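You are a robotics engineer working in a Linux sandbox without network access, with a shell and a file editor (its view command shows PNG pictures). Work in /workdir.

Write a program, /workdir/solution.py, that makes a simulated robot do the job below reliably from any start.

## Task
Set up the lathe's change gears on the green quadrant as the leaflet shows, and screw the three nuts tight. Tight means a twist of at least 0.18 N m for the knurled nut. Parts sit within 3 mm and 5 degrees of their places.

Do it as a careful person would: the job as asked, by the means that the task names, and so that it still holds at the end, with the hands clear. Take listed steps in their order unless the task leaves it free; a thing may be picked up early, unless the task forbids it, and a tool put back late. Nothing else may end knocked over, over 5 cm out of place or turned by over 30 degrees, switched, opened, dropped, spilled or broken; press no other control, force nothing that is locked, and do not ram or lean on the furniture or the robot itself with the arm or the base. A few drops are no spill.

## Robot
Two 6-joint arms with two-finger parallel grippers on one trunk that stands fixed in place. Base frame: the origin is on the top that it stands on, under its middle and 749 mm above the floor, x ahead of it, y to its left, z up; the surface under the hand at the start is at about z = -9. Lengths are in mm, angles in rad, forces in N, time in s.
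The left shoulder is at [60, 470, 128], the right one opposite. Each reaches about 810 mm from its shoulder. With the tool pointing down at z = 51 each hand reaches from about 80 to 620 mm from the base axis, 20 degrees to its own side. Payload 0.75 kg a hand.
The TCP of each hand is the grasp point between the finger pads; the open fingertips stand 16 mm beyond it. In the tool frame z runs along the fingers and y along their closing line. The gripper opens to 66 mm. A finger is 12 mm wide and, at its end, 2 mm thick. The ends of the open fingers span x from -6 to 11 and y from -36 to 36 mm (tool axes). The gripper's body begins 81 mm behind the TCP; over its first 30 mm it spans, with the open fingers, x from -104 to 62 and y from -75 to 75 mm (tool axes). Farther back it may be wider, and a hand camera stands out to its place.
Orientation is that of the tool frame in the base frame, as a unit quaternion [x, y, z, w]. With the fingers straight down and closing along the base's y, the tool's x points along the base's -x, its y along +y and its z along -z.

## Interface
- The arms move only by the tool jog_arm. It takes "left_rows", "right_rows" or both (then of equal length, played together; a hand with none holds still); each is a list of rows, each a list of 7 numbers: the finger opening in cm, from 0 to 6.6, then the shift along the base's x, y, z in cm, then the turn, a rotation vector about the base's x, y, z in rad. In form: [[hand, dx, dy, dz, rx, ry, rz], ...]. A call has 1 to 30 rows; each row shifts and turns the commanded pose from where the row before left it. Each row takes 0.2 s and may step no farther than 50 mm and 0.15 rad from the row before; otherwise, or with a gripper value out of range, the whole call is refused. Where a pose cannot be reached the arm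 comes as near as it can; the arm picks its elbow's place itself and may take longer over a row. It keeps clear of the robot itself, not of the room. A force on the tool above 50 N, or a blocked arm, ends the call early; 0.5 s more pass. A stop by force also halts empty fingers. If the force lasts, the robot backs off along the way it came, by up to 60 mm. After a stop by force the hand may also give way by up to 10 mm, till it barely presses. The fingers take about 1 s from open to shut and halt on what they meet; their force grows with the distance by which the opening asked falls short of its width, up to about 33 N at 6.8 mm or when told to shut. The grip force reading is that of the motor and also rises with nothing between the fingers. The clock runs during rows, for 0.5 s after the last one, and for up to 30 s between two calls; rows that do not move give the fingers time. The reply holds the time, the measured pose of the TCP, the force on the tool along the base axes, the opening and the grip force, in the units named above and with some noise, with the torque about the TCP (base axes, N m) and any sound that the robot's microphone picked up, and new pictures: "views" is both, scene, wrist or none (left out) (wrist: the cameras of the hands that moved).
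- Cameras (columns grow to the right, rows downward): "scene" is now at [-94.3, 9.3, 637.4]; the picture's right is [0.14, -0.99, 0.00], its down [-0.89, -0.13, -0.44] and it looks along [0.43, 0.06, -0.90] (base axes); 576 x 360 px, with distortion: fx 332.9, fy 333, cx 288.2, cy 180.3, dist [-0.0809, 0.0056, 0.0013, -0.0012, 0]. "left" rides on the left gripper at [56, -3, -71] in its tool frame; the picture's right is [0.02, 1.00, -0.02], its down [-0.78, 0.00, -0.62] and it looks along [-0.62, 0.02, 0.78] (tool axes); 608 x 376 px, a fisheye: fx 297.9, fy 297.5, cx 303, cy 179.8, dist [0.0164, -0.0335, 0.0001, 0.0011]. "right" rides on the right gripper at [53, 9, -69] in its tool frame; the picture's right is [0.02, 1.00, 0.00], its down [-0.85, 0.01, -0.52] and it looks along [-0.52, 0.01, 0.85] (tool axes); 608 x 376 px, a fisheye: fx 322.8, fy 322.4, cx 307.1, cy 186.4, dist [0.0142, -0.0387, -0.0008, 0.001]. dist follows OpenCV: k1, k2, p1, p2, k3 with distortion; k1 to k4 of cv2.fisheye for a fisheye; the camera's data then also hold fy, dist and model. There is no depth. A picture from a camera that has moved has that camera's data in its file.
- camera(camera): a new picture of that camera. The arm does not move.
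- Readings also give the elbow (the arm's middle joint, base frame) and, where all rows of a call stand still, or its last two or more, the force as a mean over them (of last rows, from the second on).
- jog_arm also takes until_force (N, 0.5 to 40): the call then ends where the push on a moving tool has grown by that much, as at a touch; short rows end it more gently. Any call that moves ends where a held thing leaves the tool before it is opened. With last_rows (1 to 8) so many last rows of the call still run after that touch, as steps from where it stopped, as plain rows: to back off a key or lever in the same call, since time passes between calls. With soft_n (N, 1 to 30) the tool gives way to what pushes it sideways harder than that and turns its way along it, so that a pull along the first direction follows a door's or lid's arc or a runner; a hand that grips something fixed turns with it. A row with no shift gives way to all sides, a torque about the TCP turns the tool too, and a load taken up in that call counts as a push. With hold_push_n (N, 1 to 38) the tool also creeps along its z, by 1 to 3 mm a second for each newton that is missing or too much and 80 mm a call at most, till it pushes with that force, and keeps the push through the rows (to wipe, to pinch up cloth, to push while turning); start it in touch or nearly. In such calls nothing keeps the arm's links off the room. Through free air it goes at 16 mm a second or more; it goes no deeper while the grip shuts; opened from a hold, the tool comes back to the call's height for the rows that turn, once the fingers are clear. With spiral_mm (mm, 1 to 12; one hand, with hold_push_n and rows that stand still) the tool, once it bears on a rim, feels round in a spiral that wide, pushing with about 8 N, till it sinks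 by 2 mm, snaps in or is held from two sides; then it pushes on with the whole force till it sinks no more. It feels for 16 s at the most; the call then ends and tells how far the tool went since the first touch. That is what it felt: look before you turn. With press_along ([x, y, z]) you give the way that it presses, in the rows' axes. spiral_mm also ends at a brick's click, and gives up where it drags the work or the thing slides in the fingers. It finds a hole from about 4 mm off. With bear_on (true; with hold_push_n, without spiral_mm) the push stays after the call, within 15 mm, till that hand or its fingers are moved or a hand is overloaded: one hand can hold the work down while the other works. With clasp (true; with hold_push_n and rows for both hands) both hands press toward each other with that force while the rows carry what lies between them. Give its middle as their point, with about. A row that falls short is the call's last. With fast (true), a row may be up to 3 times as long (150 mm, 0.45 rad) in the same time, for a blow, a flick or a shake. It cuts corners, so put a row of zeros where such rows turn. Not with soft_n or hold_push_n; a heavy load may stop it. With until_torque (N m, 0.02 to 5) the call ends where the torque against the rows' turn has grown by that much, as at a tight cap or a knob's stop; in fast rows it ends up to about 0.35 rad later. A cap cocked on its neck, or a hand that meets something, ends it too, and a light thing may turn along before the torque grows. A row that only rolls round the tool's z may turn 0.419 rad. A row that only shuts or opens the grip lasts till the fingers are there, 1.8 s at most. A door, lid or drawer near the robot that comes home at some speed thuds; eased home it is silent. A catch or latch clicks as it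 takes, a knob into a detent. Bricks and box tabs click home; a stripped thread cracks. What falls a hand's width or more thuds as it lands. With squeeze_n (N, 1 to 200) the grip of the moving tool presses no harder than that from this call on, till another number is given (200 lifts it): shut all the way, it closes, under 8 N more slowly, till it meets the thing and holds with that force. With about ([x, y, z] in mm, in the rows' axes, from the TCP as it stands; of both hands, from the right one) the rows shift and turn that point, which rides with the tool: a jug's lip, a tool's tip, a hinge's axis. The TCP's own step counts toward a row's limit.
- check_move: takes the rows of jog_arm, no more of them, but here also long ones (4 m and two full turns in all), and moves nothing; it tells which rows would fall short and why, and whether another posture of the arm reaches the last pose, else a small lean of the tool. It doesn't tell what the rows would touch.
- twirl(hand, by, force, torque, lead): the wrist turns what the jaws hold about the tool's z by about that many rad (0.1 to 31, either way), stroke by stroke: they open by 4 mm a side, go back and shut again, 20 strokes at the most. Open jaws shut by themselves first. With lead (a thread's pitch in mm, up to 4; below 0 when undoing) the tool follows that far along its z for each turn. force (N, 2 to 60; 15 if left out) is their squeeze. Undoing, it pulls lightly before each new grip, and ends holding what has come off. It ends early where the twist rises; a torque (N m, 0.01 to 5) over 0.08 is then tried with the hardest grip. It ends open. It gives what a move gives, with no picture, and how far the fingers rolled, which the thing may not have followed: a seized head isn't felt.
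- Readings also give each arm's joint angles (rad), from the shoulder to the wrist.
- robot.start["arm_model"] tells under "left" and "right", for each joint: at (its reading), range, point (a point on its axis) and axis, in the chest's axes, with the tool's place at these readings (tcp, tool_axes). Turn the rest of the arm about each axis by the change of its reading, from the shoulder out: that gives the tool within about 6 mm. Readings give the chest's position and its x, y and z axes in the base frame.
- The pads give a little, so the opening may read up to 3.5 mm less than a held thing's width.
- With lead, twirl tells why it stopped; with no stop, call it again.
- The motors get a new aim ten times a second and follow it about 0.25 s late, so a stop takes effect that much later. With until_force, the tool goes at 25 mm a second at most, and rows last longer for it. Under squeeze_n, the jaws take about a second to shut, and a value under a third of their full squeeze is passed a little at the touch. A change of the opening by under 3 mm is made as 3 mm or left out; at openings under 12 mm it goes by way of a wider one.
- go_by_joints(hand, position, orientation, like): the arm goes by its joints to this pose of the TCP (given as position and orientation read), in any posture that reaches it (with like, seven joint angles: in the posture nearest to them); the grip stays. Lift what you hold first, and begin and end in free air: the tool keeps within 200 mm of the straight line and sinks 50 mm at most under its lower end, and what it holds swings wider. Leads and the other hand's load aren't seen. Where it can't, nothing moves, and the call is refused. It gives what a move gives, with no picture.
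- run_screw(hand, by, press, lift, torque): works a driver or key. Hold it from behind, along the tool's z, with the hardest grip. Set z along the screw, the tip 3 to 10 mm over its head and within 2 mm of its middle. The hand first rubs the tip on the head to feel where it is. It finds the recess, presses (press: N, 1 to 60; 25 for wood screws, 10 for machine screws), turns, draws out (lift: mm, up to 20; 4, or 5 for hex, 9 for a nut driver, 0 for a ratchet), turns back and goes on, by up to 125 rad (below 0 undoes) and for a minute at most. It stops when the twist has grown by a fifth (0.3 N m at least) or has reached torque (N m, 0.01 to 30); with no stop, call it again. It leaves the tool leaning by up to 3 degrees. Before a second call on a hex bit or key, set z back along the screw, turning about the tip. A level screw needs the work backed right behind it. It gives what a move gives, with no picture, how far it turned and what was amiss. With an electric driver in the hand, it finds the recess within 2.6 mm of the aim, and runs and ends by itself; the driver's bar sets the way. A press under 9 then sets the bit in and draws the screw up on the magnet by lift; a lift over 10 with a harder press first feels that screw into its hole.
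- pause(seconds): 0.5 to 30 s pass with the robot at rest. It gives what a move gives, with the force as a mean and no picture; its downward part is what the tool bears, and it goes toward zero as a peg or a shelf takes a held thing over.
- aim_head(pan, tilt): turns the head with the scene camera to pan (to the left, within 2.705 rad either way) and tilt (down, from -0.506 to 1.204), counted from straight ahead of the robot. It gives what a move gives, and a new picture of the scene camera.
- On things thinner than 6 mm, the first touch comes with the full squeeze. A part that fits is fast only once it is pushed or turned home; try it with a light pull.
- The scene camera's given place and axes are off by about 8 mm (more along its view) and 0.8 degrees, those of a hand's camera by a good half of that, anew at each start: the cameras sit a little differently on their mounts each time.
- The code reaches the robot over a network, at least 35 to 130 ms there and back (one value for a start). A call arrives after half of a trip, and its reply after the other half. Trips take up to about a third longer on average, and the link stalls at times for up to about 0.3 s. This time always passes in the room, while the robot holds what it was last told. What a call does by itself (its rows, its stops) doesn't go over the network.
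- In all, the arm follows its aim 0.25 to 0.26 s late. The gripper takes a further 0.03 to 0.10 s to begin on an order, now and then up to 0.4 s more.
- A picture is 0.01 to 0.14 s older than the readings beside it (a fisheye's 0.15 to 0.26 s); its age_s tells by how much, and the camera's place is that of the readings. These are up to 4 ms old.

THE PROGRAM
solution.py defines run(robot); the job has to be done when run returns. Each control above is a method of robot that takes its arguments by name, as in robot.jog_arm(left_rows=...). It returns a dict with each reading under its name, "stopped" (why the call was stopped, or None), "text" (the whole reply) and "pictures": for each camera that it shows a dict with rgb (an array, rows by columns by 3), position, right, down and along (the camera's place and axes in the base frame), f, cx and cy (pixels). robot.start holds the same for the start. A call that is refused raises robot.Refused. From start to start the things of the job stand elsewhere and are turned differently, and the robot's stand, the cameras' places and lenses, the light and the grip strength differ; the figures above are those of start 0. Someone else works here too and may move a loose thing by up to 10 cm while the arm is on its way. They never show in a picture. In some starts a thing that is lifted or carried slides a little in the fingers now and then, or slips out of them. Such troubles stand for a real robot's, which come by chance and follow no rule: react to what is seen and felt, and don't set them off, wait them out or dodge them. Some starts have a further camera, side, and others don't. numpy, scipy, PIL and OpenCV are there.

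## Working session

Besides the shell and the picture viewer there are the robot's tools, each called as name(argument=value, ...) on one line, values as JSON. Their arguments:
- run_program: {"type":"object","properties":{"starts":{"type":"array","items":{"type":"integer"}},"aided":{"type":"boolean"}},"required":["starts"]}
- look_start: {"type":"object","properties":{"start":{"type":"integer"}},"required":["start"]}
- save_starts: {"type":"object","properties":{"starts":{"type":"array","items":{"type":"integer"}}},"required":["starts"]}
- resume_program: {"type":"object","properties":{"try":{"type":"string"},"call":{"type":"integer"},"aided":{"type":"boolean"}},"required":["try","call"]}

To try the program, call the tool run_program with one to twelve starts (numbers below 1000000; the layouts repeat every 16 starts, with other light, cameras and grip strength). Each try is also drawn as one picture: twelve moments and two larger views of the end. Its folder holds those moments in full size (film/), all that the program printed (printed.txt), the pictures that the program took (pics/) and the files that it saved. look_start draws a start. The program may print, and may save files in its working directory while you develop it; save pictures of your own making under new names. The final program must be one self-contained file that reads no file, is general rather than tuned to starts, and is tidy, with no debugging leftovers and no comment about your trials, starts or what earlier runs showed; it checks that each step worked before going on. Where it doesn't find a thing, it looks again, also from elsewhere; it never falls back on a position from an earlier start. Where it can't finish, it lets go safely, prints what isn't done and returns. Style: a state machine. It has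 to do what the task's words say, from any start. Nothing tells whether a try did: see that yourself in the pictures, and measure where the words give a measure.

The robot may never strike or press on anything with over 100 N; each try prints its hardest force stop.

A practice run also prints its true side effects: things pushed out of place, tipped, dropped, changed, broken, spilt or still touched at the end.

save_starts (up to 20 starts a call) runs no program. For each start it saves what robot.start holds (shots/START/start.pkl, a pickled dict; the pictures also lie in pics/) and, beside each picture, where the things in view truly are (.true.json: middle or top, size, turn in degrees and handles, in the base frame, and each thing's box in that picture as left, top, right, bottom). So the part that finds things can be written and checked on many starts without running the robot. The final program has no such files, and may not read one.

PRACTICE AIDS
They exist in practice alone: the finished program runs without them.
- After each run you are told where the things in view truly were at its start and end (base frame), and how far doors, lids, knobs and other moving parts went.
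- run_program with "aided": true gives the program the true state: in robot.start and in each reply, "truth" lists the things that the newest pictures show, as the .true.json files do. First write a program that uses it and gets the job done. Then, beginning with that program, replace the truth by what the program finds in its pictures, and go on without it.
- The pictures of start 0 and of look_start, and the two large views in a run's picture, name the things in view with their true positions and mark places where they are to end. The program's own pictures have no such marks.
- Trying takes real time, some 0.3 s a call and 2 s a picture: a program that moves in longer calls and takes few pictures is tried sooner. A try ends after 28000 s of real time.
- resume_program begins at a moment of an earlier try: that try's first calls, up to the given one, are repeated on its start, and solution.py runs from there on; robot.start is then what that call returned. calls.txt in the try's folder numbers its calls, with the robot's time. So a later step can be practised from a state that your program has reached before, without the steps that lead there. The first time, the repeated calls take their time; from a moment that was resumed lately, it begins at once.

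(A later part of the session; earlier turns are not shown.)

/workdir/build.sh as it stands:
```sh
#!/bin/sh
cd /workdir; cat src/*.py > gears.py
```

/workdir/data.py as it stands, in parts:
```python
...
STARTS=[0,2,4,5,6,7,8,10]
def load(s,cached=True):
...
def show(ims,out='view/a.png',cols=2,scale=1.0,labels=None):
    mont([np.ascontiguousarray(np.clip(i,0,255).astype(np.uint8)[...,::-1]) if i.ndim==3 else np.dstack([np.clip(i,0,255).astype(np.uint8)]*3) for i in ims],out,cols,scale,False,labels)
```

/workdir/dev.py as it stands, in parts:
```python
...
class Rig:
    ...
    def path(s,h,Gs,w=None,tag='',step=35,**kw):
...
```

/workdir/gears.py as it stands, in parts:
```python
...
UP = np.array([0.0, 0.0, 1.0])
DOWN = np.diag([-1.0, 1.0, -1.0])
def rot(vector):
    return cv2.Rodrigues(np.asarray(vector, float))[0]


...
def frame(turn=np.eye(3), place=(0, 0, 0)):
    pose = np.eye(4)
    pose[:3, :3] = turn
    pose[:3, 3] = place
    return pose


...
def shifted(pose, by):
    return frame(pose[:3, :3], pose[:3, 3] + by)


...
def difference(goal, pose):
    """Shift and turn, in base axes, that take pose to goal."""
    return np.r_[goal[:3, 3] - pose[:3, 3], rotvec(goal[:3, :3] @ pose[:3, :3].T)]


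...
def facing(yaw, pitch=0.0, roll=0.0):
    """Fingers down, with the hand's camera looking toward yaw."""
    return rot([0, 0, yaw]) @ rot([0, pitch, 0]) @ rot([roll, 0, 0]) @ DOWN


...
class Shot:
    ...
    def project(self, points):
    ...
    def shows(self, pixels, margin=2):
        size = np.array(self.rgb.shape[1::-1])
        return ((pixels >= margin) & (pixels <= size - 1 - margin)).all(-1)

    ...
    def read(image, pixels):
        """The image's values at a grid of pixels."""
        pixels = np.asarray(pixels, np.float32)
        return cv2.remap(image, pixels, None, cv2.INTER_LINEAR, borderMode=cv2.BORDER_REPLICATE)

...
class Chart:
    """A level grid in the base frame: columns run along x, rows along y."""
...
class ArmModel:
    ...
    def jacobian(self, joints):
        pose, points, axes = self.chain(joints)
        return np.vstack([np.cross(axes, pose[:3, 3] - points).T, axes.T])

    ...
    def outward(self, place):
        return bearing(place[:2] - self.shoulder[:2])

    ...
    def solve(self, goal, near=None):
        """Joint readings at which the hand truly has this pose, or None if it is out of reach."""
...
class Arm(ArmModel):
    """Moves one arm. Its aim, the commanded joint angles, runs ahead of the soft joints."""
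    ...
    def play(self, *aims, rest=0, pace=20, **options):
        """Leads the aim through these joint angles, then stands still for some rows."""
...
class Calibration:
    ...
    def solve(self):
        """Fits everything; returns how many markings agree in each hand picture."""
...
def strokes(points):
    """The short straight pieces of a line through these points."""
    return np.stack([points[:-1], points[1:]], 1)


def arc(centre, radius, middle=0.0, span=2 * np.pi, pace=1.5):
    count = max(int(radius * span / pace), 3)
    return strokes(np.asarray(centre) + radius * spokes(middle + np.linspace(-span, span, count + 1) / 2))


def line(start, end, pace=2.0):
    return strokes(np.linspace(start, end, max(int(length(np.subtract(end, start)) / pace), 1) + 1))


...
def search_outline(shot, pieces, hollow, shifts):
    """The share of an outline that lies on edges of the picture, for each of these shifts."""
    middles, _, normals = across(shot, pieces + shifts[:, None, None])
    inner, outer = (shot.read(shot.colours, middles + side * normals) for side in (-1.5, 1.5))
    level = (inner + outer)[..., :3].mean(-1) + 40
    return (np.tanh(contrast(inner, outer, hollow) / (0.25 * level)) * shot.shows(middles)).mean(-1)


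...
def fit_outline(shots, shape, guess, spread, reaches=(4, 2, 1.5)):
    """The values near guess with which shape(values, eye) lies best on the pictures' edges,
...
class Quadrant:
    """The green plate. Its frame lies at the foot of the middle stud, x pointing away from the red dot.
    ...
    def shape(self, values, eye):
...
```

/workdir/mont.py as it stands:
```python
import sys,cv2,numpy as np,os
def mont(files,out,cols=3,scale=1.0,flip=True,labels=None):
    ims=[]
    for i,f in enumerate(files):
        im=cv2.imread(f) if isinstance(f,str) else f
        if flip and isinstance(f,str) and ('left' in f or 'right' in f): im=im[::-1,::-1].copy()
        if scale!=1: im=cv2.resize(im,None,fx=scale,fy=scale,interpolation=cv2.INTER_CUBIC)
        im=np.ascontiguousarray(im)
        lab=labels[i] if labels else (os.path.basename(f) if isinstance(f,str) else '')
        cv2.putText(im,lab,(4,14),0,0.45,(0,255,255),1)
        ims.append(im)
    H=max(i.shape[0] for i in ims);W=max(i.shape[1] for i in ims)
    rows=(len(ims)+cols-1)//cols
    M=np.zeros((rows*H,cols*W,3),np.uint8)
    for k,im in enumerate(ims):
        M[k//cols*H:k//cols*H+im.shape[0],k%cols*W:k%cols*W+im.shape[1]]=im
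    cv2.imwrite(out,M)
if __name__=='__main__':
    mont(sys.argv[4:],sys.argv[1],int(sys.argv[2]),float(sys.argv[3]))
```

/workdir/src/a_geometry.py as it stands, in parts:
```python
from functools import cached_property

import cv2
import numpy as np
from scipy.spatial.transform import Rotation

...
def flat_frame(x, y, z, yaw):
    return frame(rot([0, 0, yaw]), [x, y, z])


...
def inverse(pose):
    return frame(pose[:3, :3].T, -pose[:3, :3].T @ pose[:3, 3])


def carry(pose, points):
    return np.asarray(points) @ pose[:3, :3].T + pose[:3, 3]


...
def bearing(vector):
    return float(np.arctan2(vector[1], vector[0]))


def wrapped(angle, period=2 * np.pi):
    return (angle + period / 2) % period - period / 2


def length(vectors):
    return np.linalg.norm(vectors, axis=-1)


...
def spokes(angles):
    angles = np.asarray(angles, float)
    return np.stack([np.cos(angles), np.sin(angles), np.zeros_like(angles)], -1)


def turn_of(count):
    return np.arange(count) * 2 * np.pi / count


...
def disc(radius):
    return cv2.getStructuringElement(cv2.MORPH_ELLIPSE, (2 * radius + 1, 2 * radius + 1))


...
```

run_program(starts=[0,2,5])

```text
start 0: the program ran to its end; ended at 228 s after 192 calls; force stops 0; side effects: none; picture: runs/008_start0/film.png
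truly, at the start (base frame, mm): steel change gear middle [325.0, -265.0, -4.0], turned -83.0 degrees; iron change gear middle [143.0, 320.0, -4.0], turned -15.0 degrees; brass change gear middle [153.0, -89.0, -4.0], turned -74.0 degrees; fibre change gear middle [374.0, 235.0, -4.0], turned 95.0 degrees; gear bush middle [128.0, -15.0, 3.0], turned -51.0 degrees; gear bush middle [19.0, 196.0, 3.0], turned -174.0 degrees; gear bush middle [125.0, 98.0, 3.0], turned -96.0 degrees; spacer collar middle [409.0, 75.0, -4.0], turned -26.0 degrees; spacer collar middle [351.0, 17.0, -4.0], turned -72.0 degrees; tie bar middle [305.0, 134.0, -5.0], turned 94.0 degrees; knurled nut middle [358.0, -30.0, -2.0], turned 124.0 degrees; knurled nut middle [442.0, -158.0, -2.0], turned -57.0 degrees; knurled nut middle [308.0, -74.0, -2.0], turned 43.0 degrees; nylon change gear middle [229.0, 272.0, -4.0], turned -26.0 degrees; leaflet middle [580.0, 56.0, 131.0], turned -81.0 degrees
truly, at the end (base frame, mm): steel change gear middle [325.0, -265.0, -4.0], turned -83.0 degrees; iron change gear middle [143.0, 320.0, -4.0], turned -15.0 degrees; brass change gear middle [153.0, -89.0, -4.0], turned -74.0 degrees; fibre change gear middle [374.0, 235.0, -4.0], turned 95.0 degrees; gear bush middle [128.0, -15.0, 3.0], turned -51.0 degrees; gear bush middle [19.0, 196.0, 3.0], turned -174.0 degrees; gear bush middle [125.0, 98.0, 3.0], turned -96.0 degrees; spacer collar middle [409.0, 75.0, -4.0], turned -26.0 degrees; spacer collar middle [351.0, 17.0, -4.0], turned -72.0 degrees; tie bar middle [305.0, 134.0, -5.0], turned 94.0 degrees; knurled nut middle [358.0, -30.0, -2.0], turned 124.0 degrees; knurled nut middle [442.0, -158.0, -2.0], turned -57.0 degrees; knurled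 nut middle [308.0, -74.0, -2.0], turned 43.0 degrees; nylon change gear middle [229.0, 272.0, -4.0], turned -26.0 degrees; tool box middle [444.0, 706.0, 17.0], turned -99.0 degrees
right (250, -130.0, 130) slack [ 3.4 13.4  3.5  3.5  3.6  7.5] [ 3.8 14.7  2.8  1.7  2.9  5.5] sag [ -3.4  11.7 -13.3   4.4   0.3  -5.7]
right (260, 40.0, 130) slack [ 4.1 15.6 -3.3  2.7  3.7  2. ] [ 5.7 18.6 -0.4  0.2  6.   3. ] sag [ -3.9   4.  -23.4   7.2   8.6  -3.9]
left (250, 130.0, 130) slack [ 3.6 12.   7.3  3.6  2.2  5. ] [ 4.  14.2  5.7  1.7  1.9  3.5] sag [ -3.7   5.3 -15.2   6.2   6.4  -4.9]
left (260, -40.0, 130) slack [ 3.7 14.3  4.8  3.6  2.2  2. ] [ 4.4 13.6  2.4  3.7 -1.7  2.5] sag [ -3.9   1.6 -33.9   6.2  18.   -3.8]

start 2: the program ran to its end; ended at 211 s after 192 calls; force stops 0; side effects: none; picture: runs/008_start2/film.png
truly, at the start (base frame, mm): 
truly, at the end (base frame, mm): steel change gear middle [183.0, -354.0, -1.0], turned 17.0 degrees; iron change gear middle [425.0, -135.0, -1.0], turned -25.0 degrees; brass change gear middle [272.0, 75.0, -1.0], turned 128.0 degrees; fibre change gear middle [351.0, 58.0, -1.0], turned -50.0 degrees; gear bush middle [413.0, 47.0, 7.0], turned -84.0 degrees; gear bush middle [170.0, 253.0, 7.0], turned -18.0 degrees; gear bush middle [140.0, -138.0, 7.0], turned 104.0 degrees; spacer collar middle [305.0, 164.0, -1.0], turned 20.0 degrees; spacer collar middle [212.0, 163.0, -1.0], turned 17.0 degrees; tie bar middle [83.0, -63.0, -2.0], turned -96.0 degrees; knurled nut middle [153.0, -55.0, 1.0], turned 27.0 degrees; knurled nut middle [254.0, -330.0, 1.0], turned 46.0 degrees; knurled nut middle [60.0, -216.0, 1.0], turned -35.0 degrees; small carton middle [548.0, -684.0, 11.0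], turned -119.0 degrees
right (250, -130.0, 130) slack [ 5.9 11.1  7.   1.   3.8  5. ] [ 5.  13.2  4.9  0.7  4.8  4. ] sag [ -9.4  -1.3 -11.5  13.9   1.  -14.7]
right (260, 40.0, 130) slack [ 6.8 18.7  0.8  3.3  7.   4.5] [ 5.2 17.  -3.1  2.9  3.2  2.5] sag [ -7.9 -12.1 -12.2  14.8   3.1  -7.1]
left (250, 130.0, 130) slack [ 6.6 12.7  4.5  1.3  1.5  5. ] [ 6.3 11.7  2.6  2.7  5.6  5. ] sag [ -6.   -5.6  -2.3  13.6  -9.7 -11.8]
left (260, -40.0, 130) slack [ 6.9 16.  -5.6  0.5 10.2  2.5] [ 5.9 15.1 -8.8  0.3  2.9  1.5] sag [ -5.6 -24.5   9.   17.4 -13.7  -5.1]

start 5: the program ran to its end; ended at 218 s after 193 calls; force stops 0; side effects: none; picture: runs/008_start5/film.png
truly, at the start (base frame, mm): steel change gear middle [73.0, 93.0, 4.0], turned 178.0 degrees; iron change gear middle [407.0, 4.0, 4.0], turned -19.0 degrees; brass change gear middle [326.0, -7.0, 4.0], turned 77.0 degrees; fibre change gear middle [334.0, -200.0, 4.0], turned 176.0 degrees; gear bush middle [114.0, 216.0, 11.0], turned -130.0 degrees; gear bush middle [231.0, 200.0, 11.0], turned 27.0 degrees; gear bush middle [262.0, 350.0, 11.0], turned -23.0 degrees; spacer collar middle [301.0, 208.0, 4.0], turned -38.0 degrees; spacer collar middle [379.0, 265.0, 4.0], turned 61.0 degrees; tie bar middle [171.0, 63.0, 3.0], turned 133.0 degrees; knurled nut middle [232.0, -76.0, 6.0], turned 89.0 degrees; knurled nut middle [176.0, -171.0, 6.0], turned -166.0 degrees; knurled nut middle [100.0, -93.0, 6.0], turned -75.0 degrees; nylon change gear middle [459.0, 313.0, 5.0], turned -89.0 degrees; leaflet middle [608.0, 90.0, 133.0], turned -89.0 degrees
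truly, at the end (base frame, mm): steel change gear middle [73.0, 93.0, 4.0], turned 178.0 degrees; iron change gear middle [407.0, 4.0, 4.0], turned -19.0 degrees; brass change gear middle [326.0, -7.0, 4.0], turned 77.0 degrees; fibre change gear middle [334.0, -200.0, 4.0], turned 176.0 degrees; gear bush middle [114.0, 216.0, 11.0], turned -130.0 degrees; gear bush middle [231.0, 200.0, 11.0], turned 27.0 degrees; gear bush middle [262.0, 350.0, 11.0], turned -23.0 degrees; spacer collar middle [301.0, 208.0, 4.0], turned -38.0 degrees; spacer collar middle [379.0, 265.0, 4.0], turned 61.0 degrees; tie bar middle [171.0, 63.0, 3.0], turned 133.0 degrees; knurled nut middle [232.0, -76.0, 6.0], turned 89.0 degrees; knurled nut middle [176.0, -171.0, 6.0], turned -166.0 degrees; knurled nut middle [100.0, -93.0, 6.0], turned -75.0 degrees; nylon change gear middle [459.0, 313.0, 5.0], turned -89.0 degrees; small carton middle [645.0, -499.0, 17.0], turned -93.0 degrees
right (250, -130.0, 130) slack [ 4.3  9.3  5.7  2.4 -1.1  3.5] [ 6.2 13.   4.9  2.1  3.1  5. ] sag [-2.7 16.  -8.9  1.1 -1.2 -4.6]
right (260, 40.0, 130) slack [ 5.5 18.1 -4.4  1.7  5.6  1.5] [ 5.9 17.8 -1.9  0.8  6.6  0.5] sag [ -3.2   5.4 -26.6   2.5  11.6  -3.3]
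left (250, 130.0, 130) slack [ 3.6 11.6  5.8  3.5  3.  -0.5] [ 4.6 11.8  6.1  1.6  1.7  4. ] sag [ -7.1   1.9  -9.3  11.2  -0.5 -11. ]
left (260, -40.0, 130) slack [ 5.5 16.2 -1.5 -0.6  3.5  1.5] [ 3.6 12.7  3.6  2.5 -0.7  0. ] sag [ -6.1  -7.8 -18.7  13.8   5.6  -8. ]
```

```bash
cd /workdir && python3 -c "import matplotlib; print(matplotlib.__version__)"; cat > plot.py <<'E'
import numpy as np,cv2
COL=[(200,0,0),(0,140,0),(0,0,220),(0,150,200),(150,0,150),(90,90,90)]
def plot(curves,title='',W=260,H=260,xl=None,yl=None):
    im=np.full((H,W,3),255,np.uint8)
    X=np.concatenate([c[0] for c in curves]);Y=np.concatenate([c[1] for c in curves])
    xl=xl or (X.min(),X.max()+1e-9); yl=yl or (Y.min(),Y.max()+1e-9)
    f=lambda x,y:np.stack([8+(np.array(x)-xl[0])/(xl[1]-xl[0])*(W-16),H-8-(np.array(y)-yl[0])/(yl[1]-yl[0])*(H-26)],-1).astype(np.int32)
    cv2.polylines(im,[f(xl,[0,0])],False,(200,200,200))
    for c,k in zip(curves,COL*9):
        P=f(*c); cv2.polylines(im,[P],False,k,1,cv2.LINE_AA)
        for p in P: cv2.circle(im,tuple(map(int,p)),1,k,-1)
    cv2.putText(im,'%s x%.0f..%.0f y%.1f..%.1f'%(title,*xl,*yl),(3,12),0,.38,(0,0,0),1); cv2.rectangle(im,(0,0),(W-1,H-1),(150,150,150)); return im
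def grid(ims,cols,out='/workdir/view/a.png'):
    from mont import mont; mont(ims,out,cols,1.,False)
E
cat > t1.py <<'E'
from plot import *; import pickle
ims=[]
for s in(0,2):
  for R in pickle.load(open(f'runs/008_start{s}/sweep.pkl','rb'))[:2]:
    for j in range(6): ims.append(plot([(R[:,0,j]*1e3,R[:,1,j]*1e3)],f'j{j+1}'))
grid(ims,6)
E
python3 t1.py
```

```text
Traceback (most recent call last):
  File "<string>", line 1, in <module>
    import matplotlib; print(matplotlib.__version__)
    ^^^^^^^^^^^^^^^^^
ModuleNotFoundError: No module named 'matplotlib'
```

View /workdir/view/a.png

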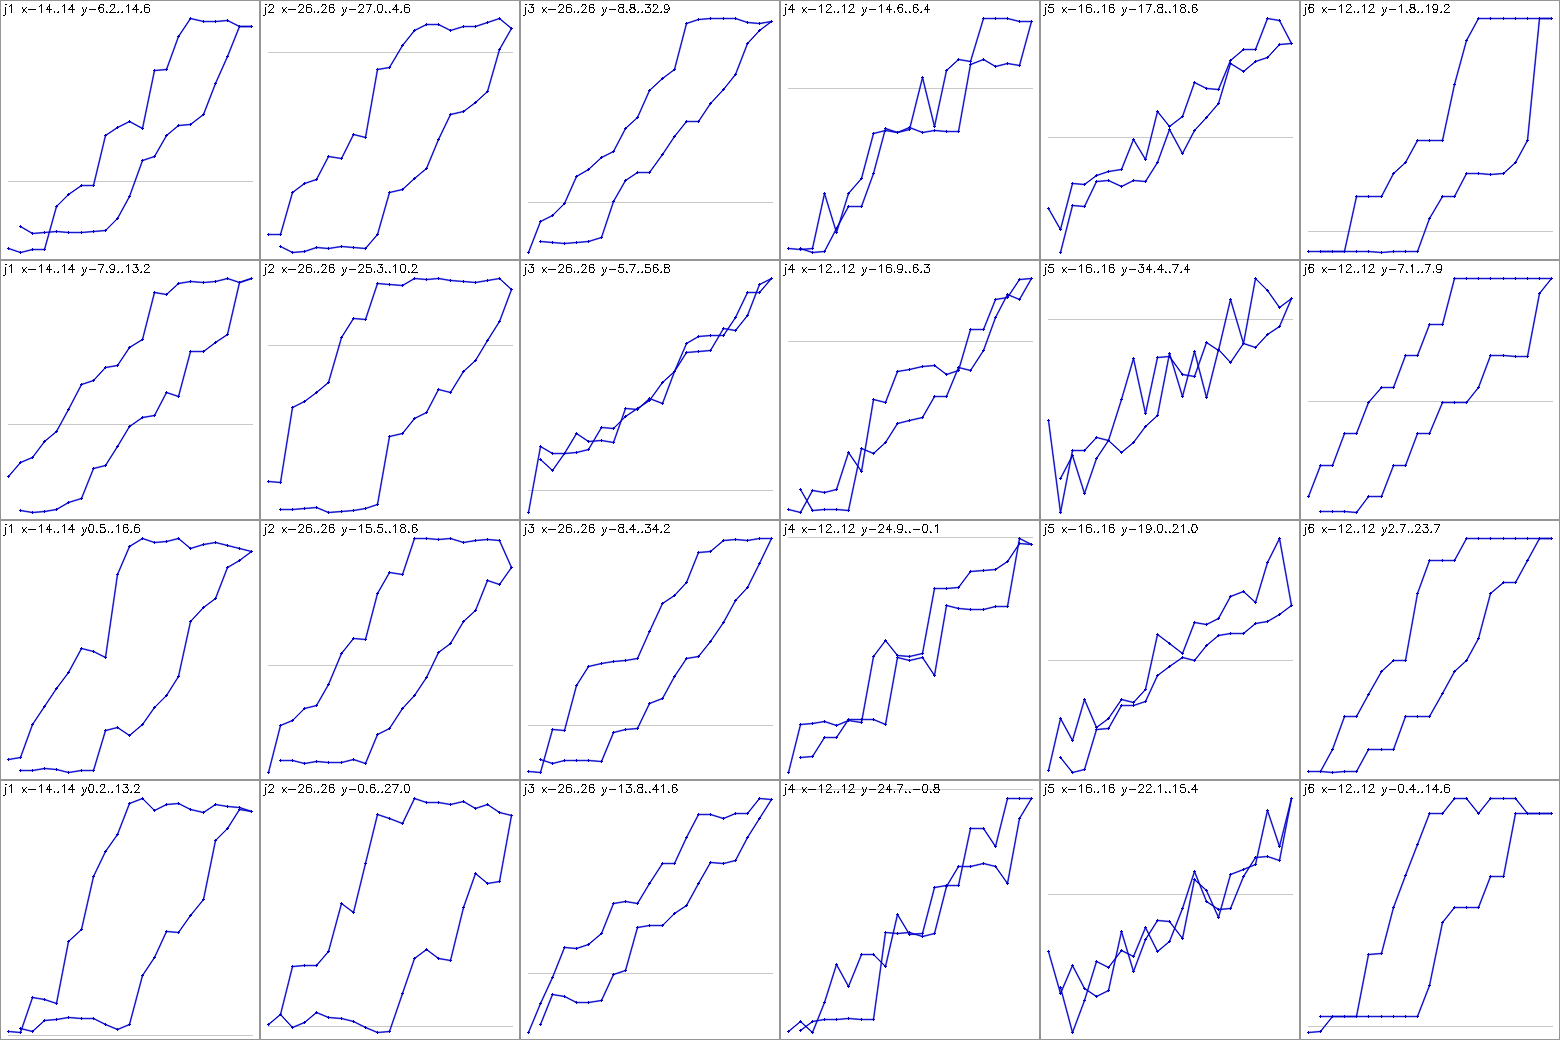

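```bash
cd /workdir && cat > solution.py <<'E'
import sys; sys.path.insert(0,'/workdir')
from gears import *
import pickle
np.set_printoptions(precision=2,suppress=True,linewidth=200)
def steer(a,goal,gain,slack,soft,dz=0,pace=20):
    J=a.jacobian(a.joints+a.errors[:6]); miss=difference(goal,a.pose)
    miss[3:5]*=soft; miss*=gain; miss[2]+=dz
    step=np.linalg.solve(J,miss)
    way=np.where(np.abs(step)>.0008,np.sign(step),a.way)
    a.play(a.aim+step+(way-a.way)*slack,pace=pace); a.way=way
def run(robot):
    arms=[Arm(robot,h) for h in('right','left')]; log={}
    park=lambda a:a.solve(frame(DOWN,[280,470*a.side,260]))
    for a in arms: a.play(park(a))
    a=arms[1]; S=np.array([3.5,9,4,1,1,3])*1e-3
    for X in ((250,130*a.side,130),(260,-30*a.side,130)):
        for name,(gain,sl,soft) in dict(A=(1,0,1),B=(.6,0,.5),C=(.6,1,.5),D=(.6,.6,.2),E=(.35,.6,.5)).items():
            G=frame(facing(0),X); a.play(a.solve(shifted(G,[30,30,40]))); q=a.solve(G); a.way=np.sign(q-a.joints); a.play(q); rec=[]
            for k in range(14): steer(a,G,gain,S*sl,soft); rec.append(difference(G,a.pose))
            for k in range(20): steer(a,G,gain,S*sl,soft,-1.); G=shifted(G,-UP); rec.append(difference(G,a.pose))
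            rec=np.array(rec); R=rot([0,0,-a.outward(np.array(X))]); rec=np.c_[rec[:,:3]@R.T,rec[:,3:]@R.T*1e3]; log[X[1],name]=rec
            print(X[1],name,np.sqrt((rec[7:14]**2).mean(0)),np.sqrt((rec[19:]**2).mean(0)))
    pickle.dump(log,open('sweep.pkl','wb'))
E
```

```text
(no output)
```

run_program(starts=[2])

```text
start 2: the program ran to its end; ended at 295 s after 362 calls; force stops 0; side effects: none; picture: runs/009_start2/film.png
truly, at the start (base frame, mm): 
truly, at the end (base frame, mm): steel change gear middle [183.0, -354.0, -1.0], turned 17.0 degrees; iron change gear middle [425.0, -135.0, -1.0], turned -25.0 degrees; brass change gear middle [272.0, 75.0, -1.0], turned 128.0 degrees; fibre change gear middle [351.0, 58.0, -1.0], turned -50.0 degrees; gear bush middle [413.0, 47.0, 7.0], turned -84.0 degrees; gear bush middle [170.0, 253.0, 7.0], turned -18.0 degrees; gear bush middle [140.0, -138.0, 7.0], turned 104.0 degrees; spacer collar middle [305.0, 164.0, -1.0], turned 20.0 degrees; spacer collar middle [212.0, 163.0, -1.0], turned 17.0 degrees; tie bar middle [83.0, -63.0, -2.0], turned -96.0 degrees; knurled nut middle [153.0, -55.0, 1.0], turned 27.0 degrees; knurled nut middle [254.0, -330.0, 1.0], turned 46.0 degrees; knurled nut middle [60.0, -216.0, 1.0], turned -35.0 degrees; nylon change gear middle [423.0, 116.0, -2.0], turned -122.0 degrees; leaflet middle [591.0, -25.0, 137.0], turned -95.0 degrees; small carton middle [548.0, -684.0, 11.0], turned -119.0 degrees
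130.0 A [0.44 1.11 0.39 2.56 1.32 1.3 ] [0.99 0.53 1.52 1.05 5.77 3.7 ]
130.0 B [1.13 0.37 0.69 1.83 5.92 1.19] [0.75 0.59 0.99 2.39 5.98 2.  ]
130.0 C [0.2  0.32 0.39 2.04 1.31 1.86] [0.41 0.5  0.46 2.74 2.23 2.07]
130.0 D [0.82 0.42 0.71 5.53 3.72 1.28] [0.58 0.53 0.67 0.35 3.83 2.4 ]
130.0 E [0.63 1.56 0.74 1.08 3.19 1.12] [0.43 0.63 0.48 2.61 2.42 1.4 ]
-30.0 A [1.07 0.14 2.73 0.49 7.39 2.03] [1.17 0.71 2.45 1.88 6.73 4.49]
-30.0 B [0.86 1.28 1.57 1.59 9.73 4.45] [0.8  0.52 1.43 2.21 5.27 2.92]
-30.0 C [0.55 0.69 1.44 2.13 2.36 0.31] [0.52 0.4  1.11 1.69 2.76 1.09]
-30.0 D [ 0.87  0.94  1.39  5.81 10.49  3.16] [0.47 0.38 1.02 1.47 2.99 2.58]
-30.0 E [0.39 1.11 0.87 3.04 4.73 0.22] [0.47 0.47 1.59 1.95 3.81 3.86]
```

```bash
cd /workdir && cat > t1.py <<'E'
from plot import *; import pickle
ims=[]
for k,R in pickle.load(open(f'runs/009_start2/sweep.pkl','rb')).items():
    ims.append(plot([(np.arange(len(R)),R[:,j]) for j in range(3)],str(k),320,300,yl=(-4,4)))
grid(ims,5)
E
python3 t1.py
```

```text
(no output)
```

View /workdir/view/a.png

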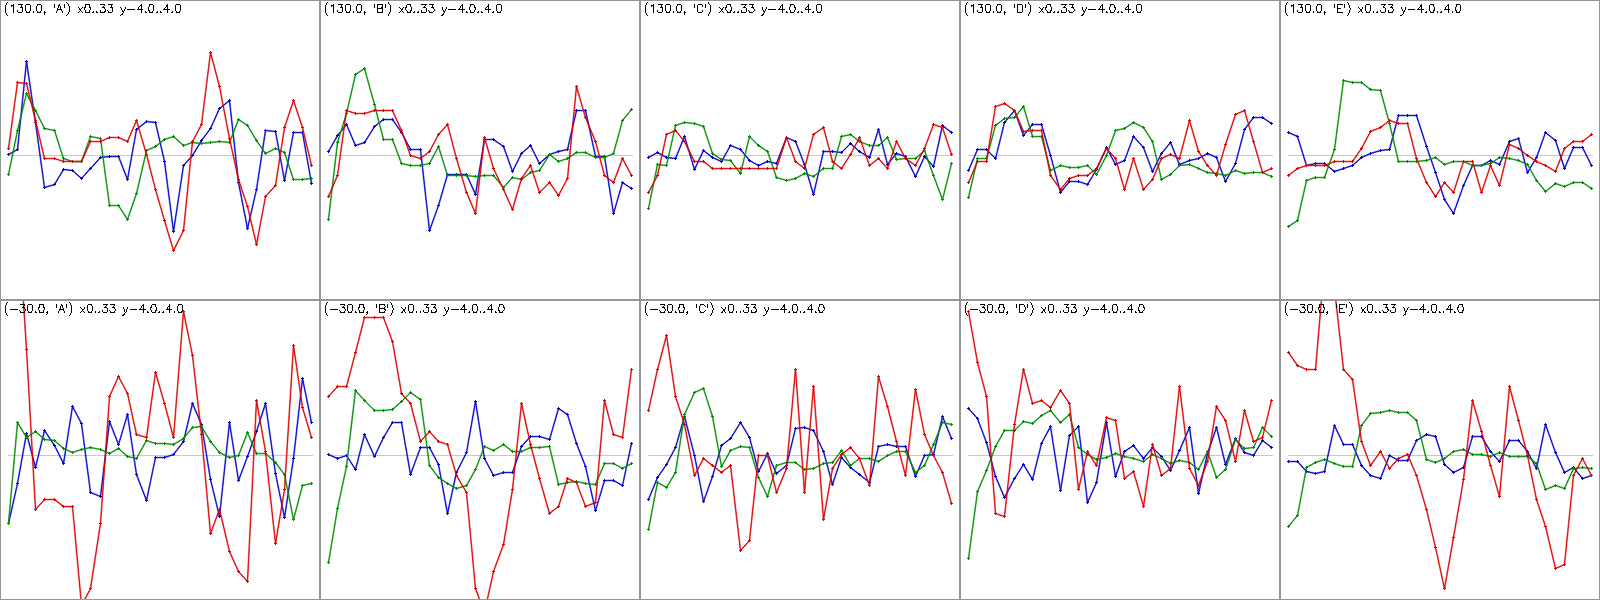

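```bash
cd /workdir && export OMP_NUM_THREADS=1 OPENBLAS_NUM_THREADS=1
cat > src/h_parts.py <<'E'
# ---------------------------------------------------------------- the parts

class Kind(NamedTuple):
    name: str
    radius: float
    height: float
    bore: float
    grip: float
    teeth: int = 0


def gear(material, teeth):
    return Kind(f"{material} gear", 0.75 * teeth + 1.4, 10, 8.9, 1.5 * teeth + 2.6, teeth)


BUSH = Kind("bush", 11.8, 24, 5.25, 16)
COLLAR = Kind("collar", 11.9, 10, 8.9, 24)
NUT = Kind("nut", 12.3, 14, 5.4, 25)
BAR = Kind("tie bar", 56, 8, 6.25, 22)
STEEL, BRASS, FIBRE, IRON = gear("steel", 20), gear("brass", 24), gear("fibre", 32), gear("iron", 36)


class Part:
    """A loose part. Its frame lies in the middle of its underside, x along the bar or through a tooth."""

    RESTING = (2, 2, 0.4, 0.002, 0.002, 0.03)

    def __init__(self, kind, scale, pose):
        self.kind, self.scale, self.pose = kind, scale, pose
        self.height = kind.height * scale

    @property
    def place(self):
        return self.pose[:3, 3]

    @property
    def yaw(self):
        return bearing(self.pose[:3, 0])

    def outline(self, eye, toothed=True):
        """The edges that show from a place, in the part's own frame."""
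        kind, top = self.kind, self.kind.height * UP
        toward = bearing(carry(inverse(self.pose), eye))
        holes, edges = [arc(top, kind.bore, pace=1)], []
        if kind is BAR:
            ends = [arc(top + 45 * spokes(way), 11, way, np.pi, 2) for way in (0, np.pi)]
            edges = ends + [line(a[-1, 1], b[0, 0]) for a, b in (ends, ends[::-1])]
            holes += [holes[0] + Quadrant.SPACING * spokes(way) for way in (0, np.pi)]
        elif kind is BUSH:
            flanks = 8 * spokes([toward - 1.45, toward + 1.45])
            edges = [arc(top - 0.3 * UP, 7.6, toward + np.pi, 3.6, 1), arc(2.8 * UP, kind.radius, toward, 4),
                     *(line(flank + 4 * UP, flank + 22 * UP) for flank in flanks)]
        elif not kind.teeth:
            edges = [arc(top, kind.radius), arc(0.3 * UP, kind.radius, toward, 2.4, 2.5)]
        elif toothed:
            tooth = top + [[kind.radius - depth, side, 0] for depth, side in
                           ((2.9, -1.25), (1.5, -1.0), (0.1, -0.4), (0.1, 0.4), (1.5, 1.0), (2.9, 1.25))]
            edges = [strokes(tooth @ rot(angle * UP).T)[[0, 1, 3, 4]] for angle in turn_of(kind.teeth)]
        pieces, hollow = outline(holes, edges)
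        return pieces * self.scale, hollow

    def face(self, shot, radius):
        """The colours on a ring on the top face, and where they can be seen."""
        ring = radius * spokes(turn_of(240)) + self.kind.height * UP
        pixels = shot.project(carry(self.pose, self.scale * ring))
        colours = shot.read(shot.colours, pixels[None])[0]
        return colours[:, :3], (colours[:, 3] < 0.5) & shot.shows(pixels)

    def find_teeth(self, shot):
        """Turns the frame onto a tooth; returns how plainly the rim has this gear's count of them."""
        inner, shown = self.face(shot, self.kind.radius - 5)
        rim, seen = self.face(shot, self.kind.radius - 1.7)
        if min(shown.sum(), seen.sum()) < 40:
            return 0.0
        gaps = length(rim - np.median(inner[shown], axis=0))
        gaps = (gaps - gaussian_filter1d(gaps, 5, mode="wrap")) * seen
        gaps /= np.sqrt(gaussian_filter1d(gaps ** 2, 8, mode="wrap") + 4)
        wave = -(gaps * np.exp(1j * self.kind.teeth * turn_of(240)))[seen].mean()
        self.pose = self.pose @ frame(rot(np.angle(wave) / self.kind.teeth * UP))
        return np.sqrt(2) * abs(wave)

    def fit(self, shot, spread=RESTING, pivot=None, reaches=(3, 2, 1.5)):
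        """Shifts and turns the part about a pivot frame onto its edges; returns the share that fits."""
        pivot = self.pose if pivot is None else pivot
        seat = inverse(pivot) @ self.pose
        pieces, hollow = self.outline(shot.eye)
        pixels = shot.project(carry(self.pose, pieces.mean(1)))
        seen = shot.shows(pixels, 4) & (shot.read(shot.colours, pixels[None])[0, :, 3] < 0.5)
        if seen.mean() < 0.4:
            return 0.0

        def posed(values):
            return pivot @ frame(rot(values[3:]), values[:3]) @ seat

        values, share = fit_outline([shot], lambda values, _: (carry(posed(values), pieces[seen]), hollow[seen]),
                                    np.zeros(6), spread, reaches)
        self.pose = posed(values)
        return share

    def guesses(self, shot, reach, turns, count=3):
        """The poses in the part's own plane at which its outline best meets the picture's edges."""
        grid = Chart((-reach, -reach), (reach + 0.1, reach + 0.1), 0, 1.0).points
        pieces, hollow = (table[::2] for table in self.outline(shot.eye, toothed=False))
        ranked = []
        for turn in turns:
            pose = self.pose @ frame(rot(turn * UP))
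            shifts = grid.reshape(-1, 3) @ pose[:3, :3].T
            score = search_outline(shot, carry(pose, pieces), hollow, shifts).astype(np.float32)
            peaks = score == cv2.dilate(score.reshape(grid.shape[:2]), disc(3)).ravel()
            ranked += [(score[k], shifted(pose, shifts[k])) for k in np.flatnonzero(peaks)]
        return [pose for _, pose in sorted(ranked, key=lambda entry: -entry[0])[:count]]

    def locate(self, shot, reach, turns=(0,)):
        """Looks for the part around its pose; returns how sure the find is, from 0 to 1."""
        finds = []
        for self.pose in self.guesses(shot, reach, turns):
            plain = self.find_teeth(shot) if self.kind.teeth else 1
            share = self.fit(shot)
            plain = self.find_teeth(shot) if self.kind.teeth else plain
            finds.append((min(share, plain), self.pose))
        sure, self.pose = max(finds, key=lambda find: find[0])
        return sure


E
python3 - <<'E'
p='/workdir/src/a_geometry.py'; t=open(p).read()
t=t.replace('import cached_property\n','import cached_property\nfrom typing import NamedTuple\n',1).replace('from scipy.spatial','from scipy.ndimage import gaussian_filter1d\nfrom scipy.spatial',1); open(p,'w').write(t)
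E
cat >> data.py <<'E'
KINDS={'gear bush':BUSH,'spacer collar':COLLAR,'knurled nut':NUT,'iron change gear':IRON,'steel change gear':STEEL,'brass change gear':BRASS,'fibre change gear':FIBRE,'tie bar':BAR}
def overlay(sh,part,size=160,k=2.5):
    u=sh.project(carry(part.pose,[0,0,part.height/2])); u=np.clip(u,0,[607,375]); im=cv2.resize(cv2.getRectSubPix(sh.rgb,(size,size),tuple(map(float,u))),None,fx=k,fy=k,interpolation=cv2.INTER_CUBIC)
    P=(sh.project(carry(part.pose,part.outline(sh.eye)[0].mean(1)))-u)*k+(size*k-1)/2
    for p in P: cv2.circle(im,tuple(np.int32(p*16)),10,(0,255,0),-1,cv2.LINE_AA,4)
    return im
E
./build.sh; cat > t_p.py <<'E'
from data import *
R={};ims=[];lab=[]
for s in STARTS:
    arms,scene,shots=load(s); k=scene.quadrant.scale; last=None
    for sh in shots:
        if not sh.thing: continue
        n=sh.thing['name']; row=[]
        for name,kind in KINDS.items():
            if kind is BAR and name!=n: row.append(0); continue
            p=Part(kind,k,flat_frame(*sh.thing['centre'][:2],scene.bench,0)); t=time.time()
            row.append(p.locate(sh,18,np.arange(0,np.pi,.07) if kind is BAR else (0,)))
            if name==n:
                if sh.tag[:4]=='near' and last is not None:
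                    R.setdefault('diff '+n,[]).append(np.r_[(p.place-last.place)[:2],wrapped(p.yaw-last.yaw,2*np.pi/max(kind.teeth,2))*57])
                last=p; ims.append((row[-1],overlay(sh,p,128),f'{s} {row[-1]:.2f}'))
        R.setdefault(sh.tag,[]).append(row)
print(list(KINDS))
for n in sorted(R):
    A=np.array(R[n])
    if n[:4]=='diff': print(n,np.abs(A).max(0))
    else: print('%-24s'%n,A.max(0),'min %.2f'%A.min(0).max())
ims.sort(key=lambda x:x[0]); show([i[1] for i in ims[:15]],cols=5,labels=[i[2] for i in ims])
E
time python3 t_p.py
```

```text
['gear bush', 'spacer collar', 'knurled nut', 'iron change gear', 'steel change gear', 'brass change gear', 'fibre change gear', 'tie bar']
diff brass change gear [0.84 0.22 0.1 ]
diff fibre change gear [0.68 0.66 0.22]
diff gear bush [1.89 1.25 0.11]
diff iron change gear [0.48 0.69 0.52]
diff knurled nut [0.45 0.54 0.  ]
diff spacer collar [0.88 0.94 0.  ]
diff steel change gear [0.77 1.26 0.19]
diff tie bar [0.72 0.53 0.34]
far brass change gear    [0.4  0.52 0.37 0.14 0.21 0.97 0.12 0.  ] min 0.93
far fibre change gear    [0.36 0.52 0.31 0.3  0.17 0.15 0.8  0.  ] min 0.60
far gear bush            [0.96 0.62 0.47 0.11 0.2  0.14 0.12 0.  ] min 0.48
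far iron change gear     [0.36 0.53 0.33 0.34 0.18 0.19 0.2  0.  ] min 0.38
far knurled nut          [0.48 0.43 0.77 0.14 0.21 0.19 0.15 0.  ] min 0.60
far nylon change gear    [0.35 0.48 0.25 0.15 0.16 0.15 0.12 0.  ] min 0.28
far spacer collar        [0.51 0.97 0.41 0.09 0.12 0.16 0.2  0.  ] min 0.83
far steel change gear    [0.42 0.51 0.4  0.19 0.97 0.25 0.16 0.  ] min 0.96
far tie bar              [0.36 0.21 0.45 0.11 0.13 0.11 0.13 0.92] min 0.78
near brass change gear   [0.34 0.53 0.3  0.11 0.24 0.96 0.11 0.  ] min 0.94
near fibre change gear   [0.27 0.5  0.24 0.32 0.18 0.15 0.86 0.  ] min 0.72
near gear bush           [0.94 0.32 0.4  0.11 0.18 0.14 0.11 0.  ] min 0.46
near iron change gear    [0.35 0.42 0.27 0.33 0.23 0.17 0.15 0.  ] min 0.33
near knurled nut         [0.35 0.39 0.79 0.12 0.22 0.17 0.13 0.  ] min 0.63
near nylon change gear   [0.34 0.46 0.22 0.12 0.15 0.15 0.15 0.  ] min 0.25
near spacer collar       [0.4  0.93 0.25 0.09 0.15 0.14 0.08 0.  ] min 0.81
near steel change gear   [0.35 0.49 0.32 0.1  0.98 0.32 0.12 0.  ] min 0.74
near tie bar             [0.3  0.16 0.28 0.09 0.14 0.09 0.1  0.73] min 0.58
real	0m54.670s
user	0m54.285s
sys	0m0.959s
```

View /workdir/view/a.png

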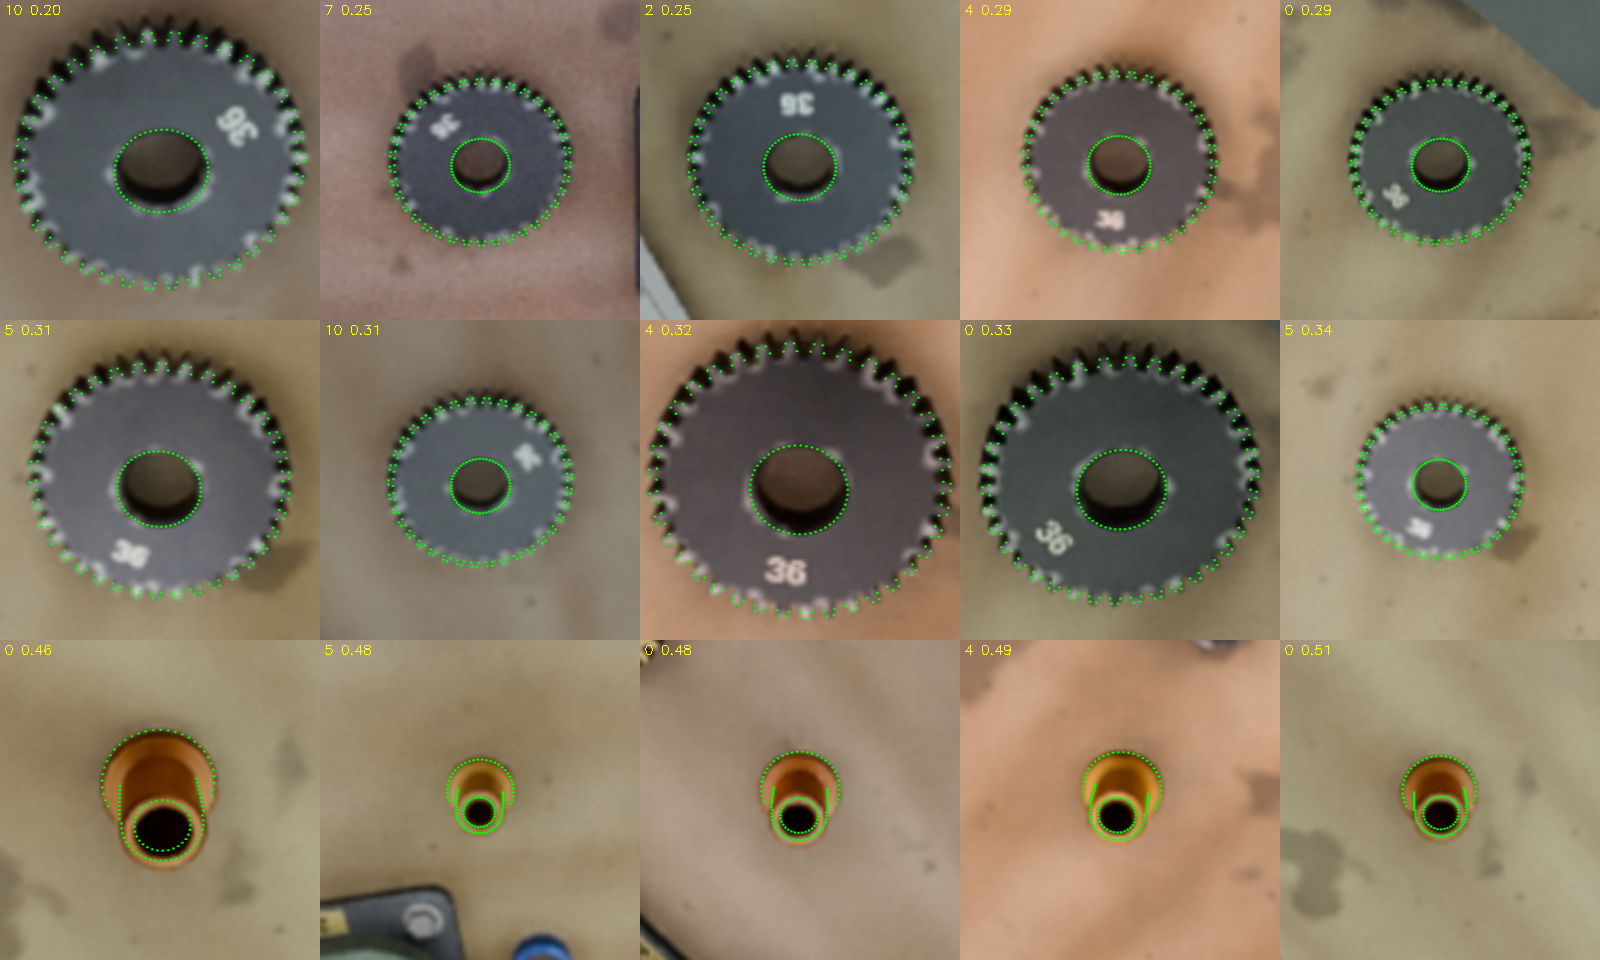

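```bash
cd /workdir && export OMP_NUM_THREADS=1 OPENBLAS_NUM_THREADS=1 && cat > sub.py <<'E'
def sub(name,*pairs):
    import glob
    p,=glob.glob(f'/workdir/src/{name}*') or [f'/workdir/{name}']; t=open(p).read()
    for a,b in zip(pairs[::2],pairs[1::2]):
        if isinstance(a,tuple):
            i=t.index(a[0]); j=t.index(a[1],i) if a[1] else len(t); t=t[:i]+b+t[j:]
        else:
            assert t.count(a)==1,(t.count(a),a); t=t.replace(a,b)
    open(p,'w').write(t)
E
python3 - <<'E'
from sub import sub
sub('f_',('def outline(','def across'),'''def outline(dark=(), bright=(), edges=()):
    """Joins strokes that run anticlockwise round dark patches, round bright ones and round any.
    Also tells which of the resulting strokes have to be darker on their left."""
    sided = [*dark, *(pieces[:, ::-1] for pieces in bright)]
    pieces = np.concatenate([*sided, *edges])
    return pieces, np.arange(len(pieces)) < sum(map(len, sided))


''')
sub('h_',('        holes, edges = [arc','    def face'),'''        dark, bright, edges = [arc(top, kind.bore, pace=0.8)], [], []
        if kind is BAR:
            ends = [arc(top + 45 * spokes(way), 11, way, np.pi, 2) for way in (0, np.pi)]
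            edges = ends + [line(a[-1, 1], b[0, 0]) for a, b in (ends, ends[::-1])]
            dark += [dark[0] + Quadrant.SPACING * spokes(way) for way in (0, np.pi)]
        elif kind is BUSH:
            flanks = 8 * spokes([toward - 1.45, toward + 1.45])
            edges = [line(flank + 4 * UP, flank + 22 * UP) for flank in flanks]
            bright = [arc(top, 7.2), arc(2.8 * UP, kind.radius - 0.3, toward, 3.4)]
            dark.append(arc(0.3 * UP, kind.radius, toward, 2.4))
        elif not kind.teeth:
            edges, bright = [arc(top, kind.radius, toward + np.pi, 3.6)], [arc(top, kind.radius - 0.1, toward, 2.6)]
            dark.append(arc(0.3 * UP, kind.radius, toward, 2.4))
        elif toothed:
            tooth = top + [[kind.radius - depth, side, 0] for depth, side in
                           ((2.9, -1.25), (1.5, -1.0), (0.1, -0.4), (0.1, 0.4), (1.5, 1.0), (2.9, 1.25))]
            for angle in turn_of(kind.teeth):
                near = np.cos(angle - toward) > 0.2
                (bright if near else edges).append(strokes(tooth @ rot(angle * UP).T)[[0, 1, 3, 4]])
        pieces, sided = outline(dark, bright, edges)
        return pieces * self.scale, sided

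''',('        inner, shown = self.face','        self.pose = self.pose @ frame(rot(np.angle'),'''        rim, seen = self.face(shot, self.kind.radius - 1.7)
        seen &= np.cos(turn_of(240) - bearing(carry(inverse(self.pose), shot.eye))) > 0.1
        if seen.sum() < 40:
            return 0.0
        ripple = rim.mean(1) - gaussian_filter1d(rim.mean(1), 4, mode="wrap")
        ripple /= np.sqrt(gaussian_filter1d(ripple ** 2, 8, mode="wrap") + 2)
        wave = (ripple * np.exp(1j * self.kind.teeth * turn_of(240)))[seen].mean()
''','reaches=(3, 2, 1.5)','reaches=(2.5, 2, 1.5)')
E
sed -i 's/hollow/sided/g' src/*.py; ./build.sh; time python3 t_p.py
```

```text
['gear bush', 'spacer collar', 'knurled nut', 'iron change gear', 'steel change gear', 'brass change gear', 'fibre change gear', 'tie bar']
diff brass change gear [0.84 0.19 0.05]
diff fibre change gear [0.67 0.66 0.28]
diff gear bush [1.15 0.74 0.03]
diff iron change gear [0.5  0.68 0.2 ]
diff knurled nut [0.47 0.53 0.  ]
diff spacer collar [0.92 0.97 0.  ]
diff steel change gear [0.78 1.26 0.37]
diff tie bar [0.72 0.51 0.44]
far brass change gear    [0.29 0.53 0.34 0.16 0.23 1.   0.28 0.  ] min 0.93
far fibre change gear    [0.26 0.51 0.31 0.44 0.23 0.18 0.82 0.  ] min 0.73
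far gear bush            [0.86 0.61 0.41 0.13 0.22 0.17 0.15 0.  ] min 0.51
far iron change gear     [0.28 0.55 0.32 0.86 0.27 0.3  0.32 0.  ] min 0.63
far knurled nut          [0.45 0.46 0.73 0.14 0.28 0.22 0.17 0.  ] min 0.61
far nylon change gear    [0.24 0.51 0.21 0.18 0.22 0.2  0.23 0.  ] min 0.20
far spacer collar        [0.36 0.97 0.34 0.13 0.34 0.21 0.15 0.  ] min 0.78
far steel change gear    [0.29 0.53 0.36 0.16 0.99 0.55 0.2  0.  ] min 0.95
far tie bar              [0.35 0.21 0.44 0.13 0.18 0.13 0.11 0.91] min 0.77
near brass change gear   [0.19 0.52 0.26 0.15 0.28 0.99 0.17 0.  ] min 0.95
near fibre change gear   [0.2  0.52 0.2  0.37 0.23 0.27 0.87 0.  ] min 0.74
near gear bush           [0.89 0.35 0.41 0.15 0.19 0.3  0.13 0.  ] min 0.60
near iron change gear    [0.21 0.44 0.24 0.87 0.18 0.17 0.29 0.  ] min 0.68
near knurled nut         [0.36 0.35 0.76 0.15 0.26 0.2  0.16 0.  ] min 0.59
near nylon change gear   [0.24 0.49 0.21 0.12 0.17 0.22 0.19 0.  ] min 0.18
near spacer collar       [0.24 0.95 0.29 0.11 0.25 0.15 0.16 0.  ] min 0.78
near steel change gear   [0.22 0.51 0.3  0.19 0.99 0.49 0.15 0.  ] min 0.78
near tie bar             [0.31 0.15 0.31 0.11 0.12 0.11 0.13 0.75] min 0.57
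real	1m4.029s
user	1m3.703s
sys	0m0.999s
```

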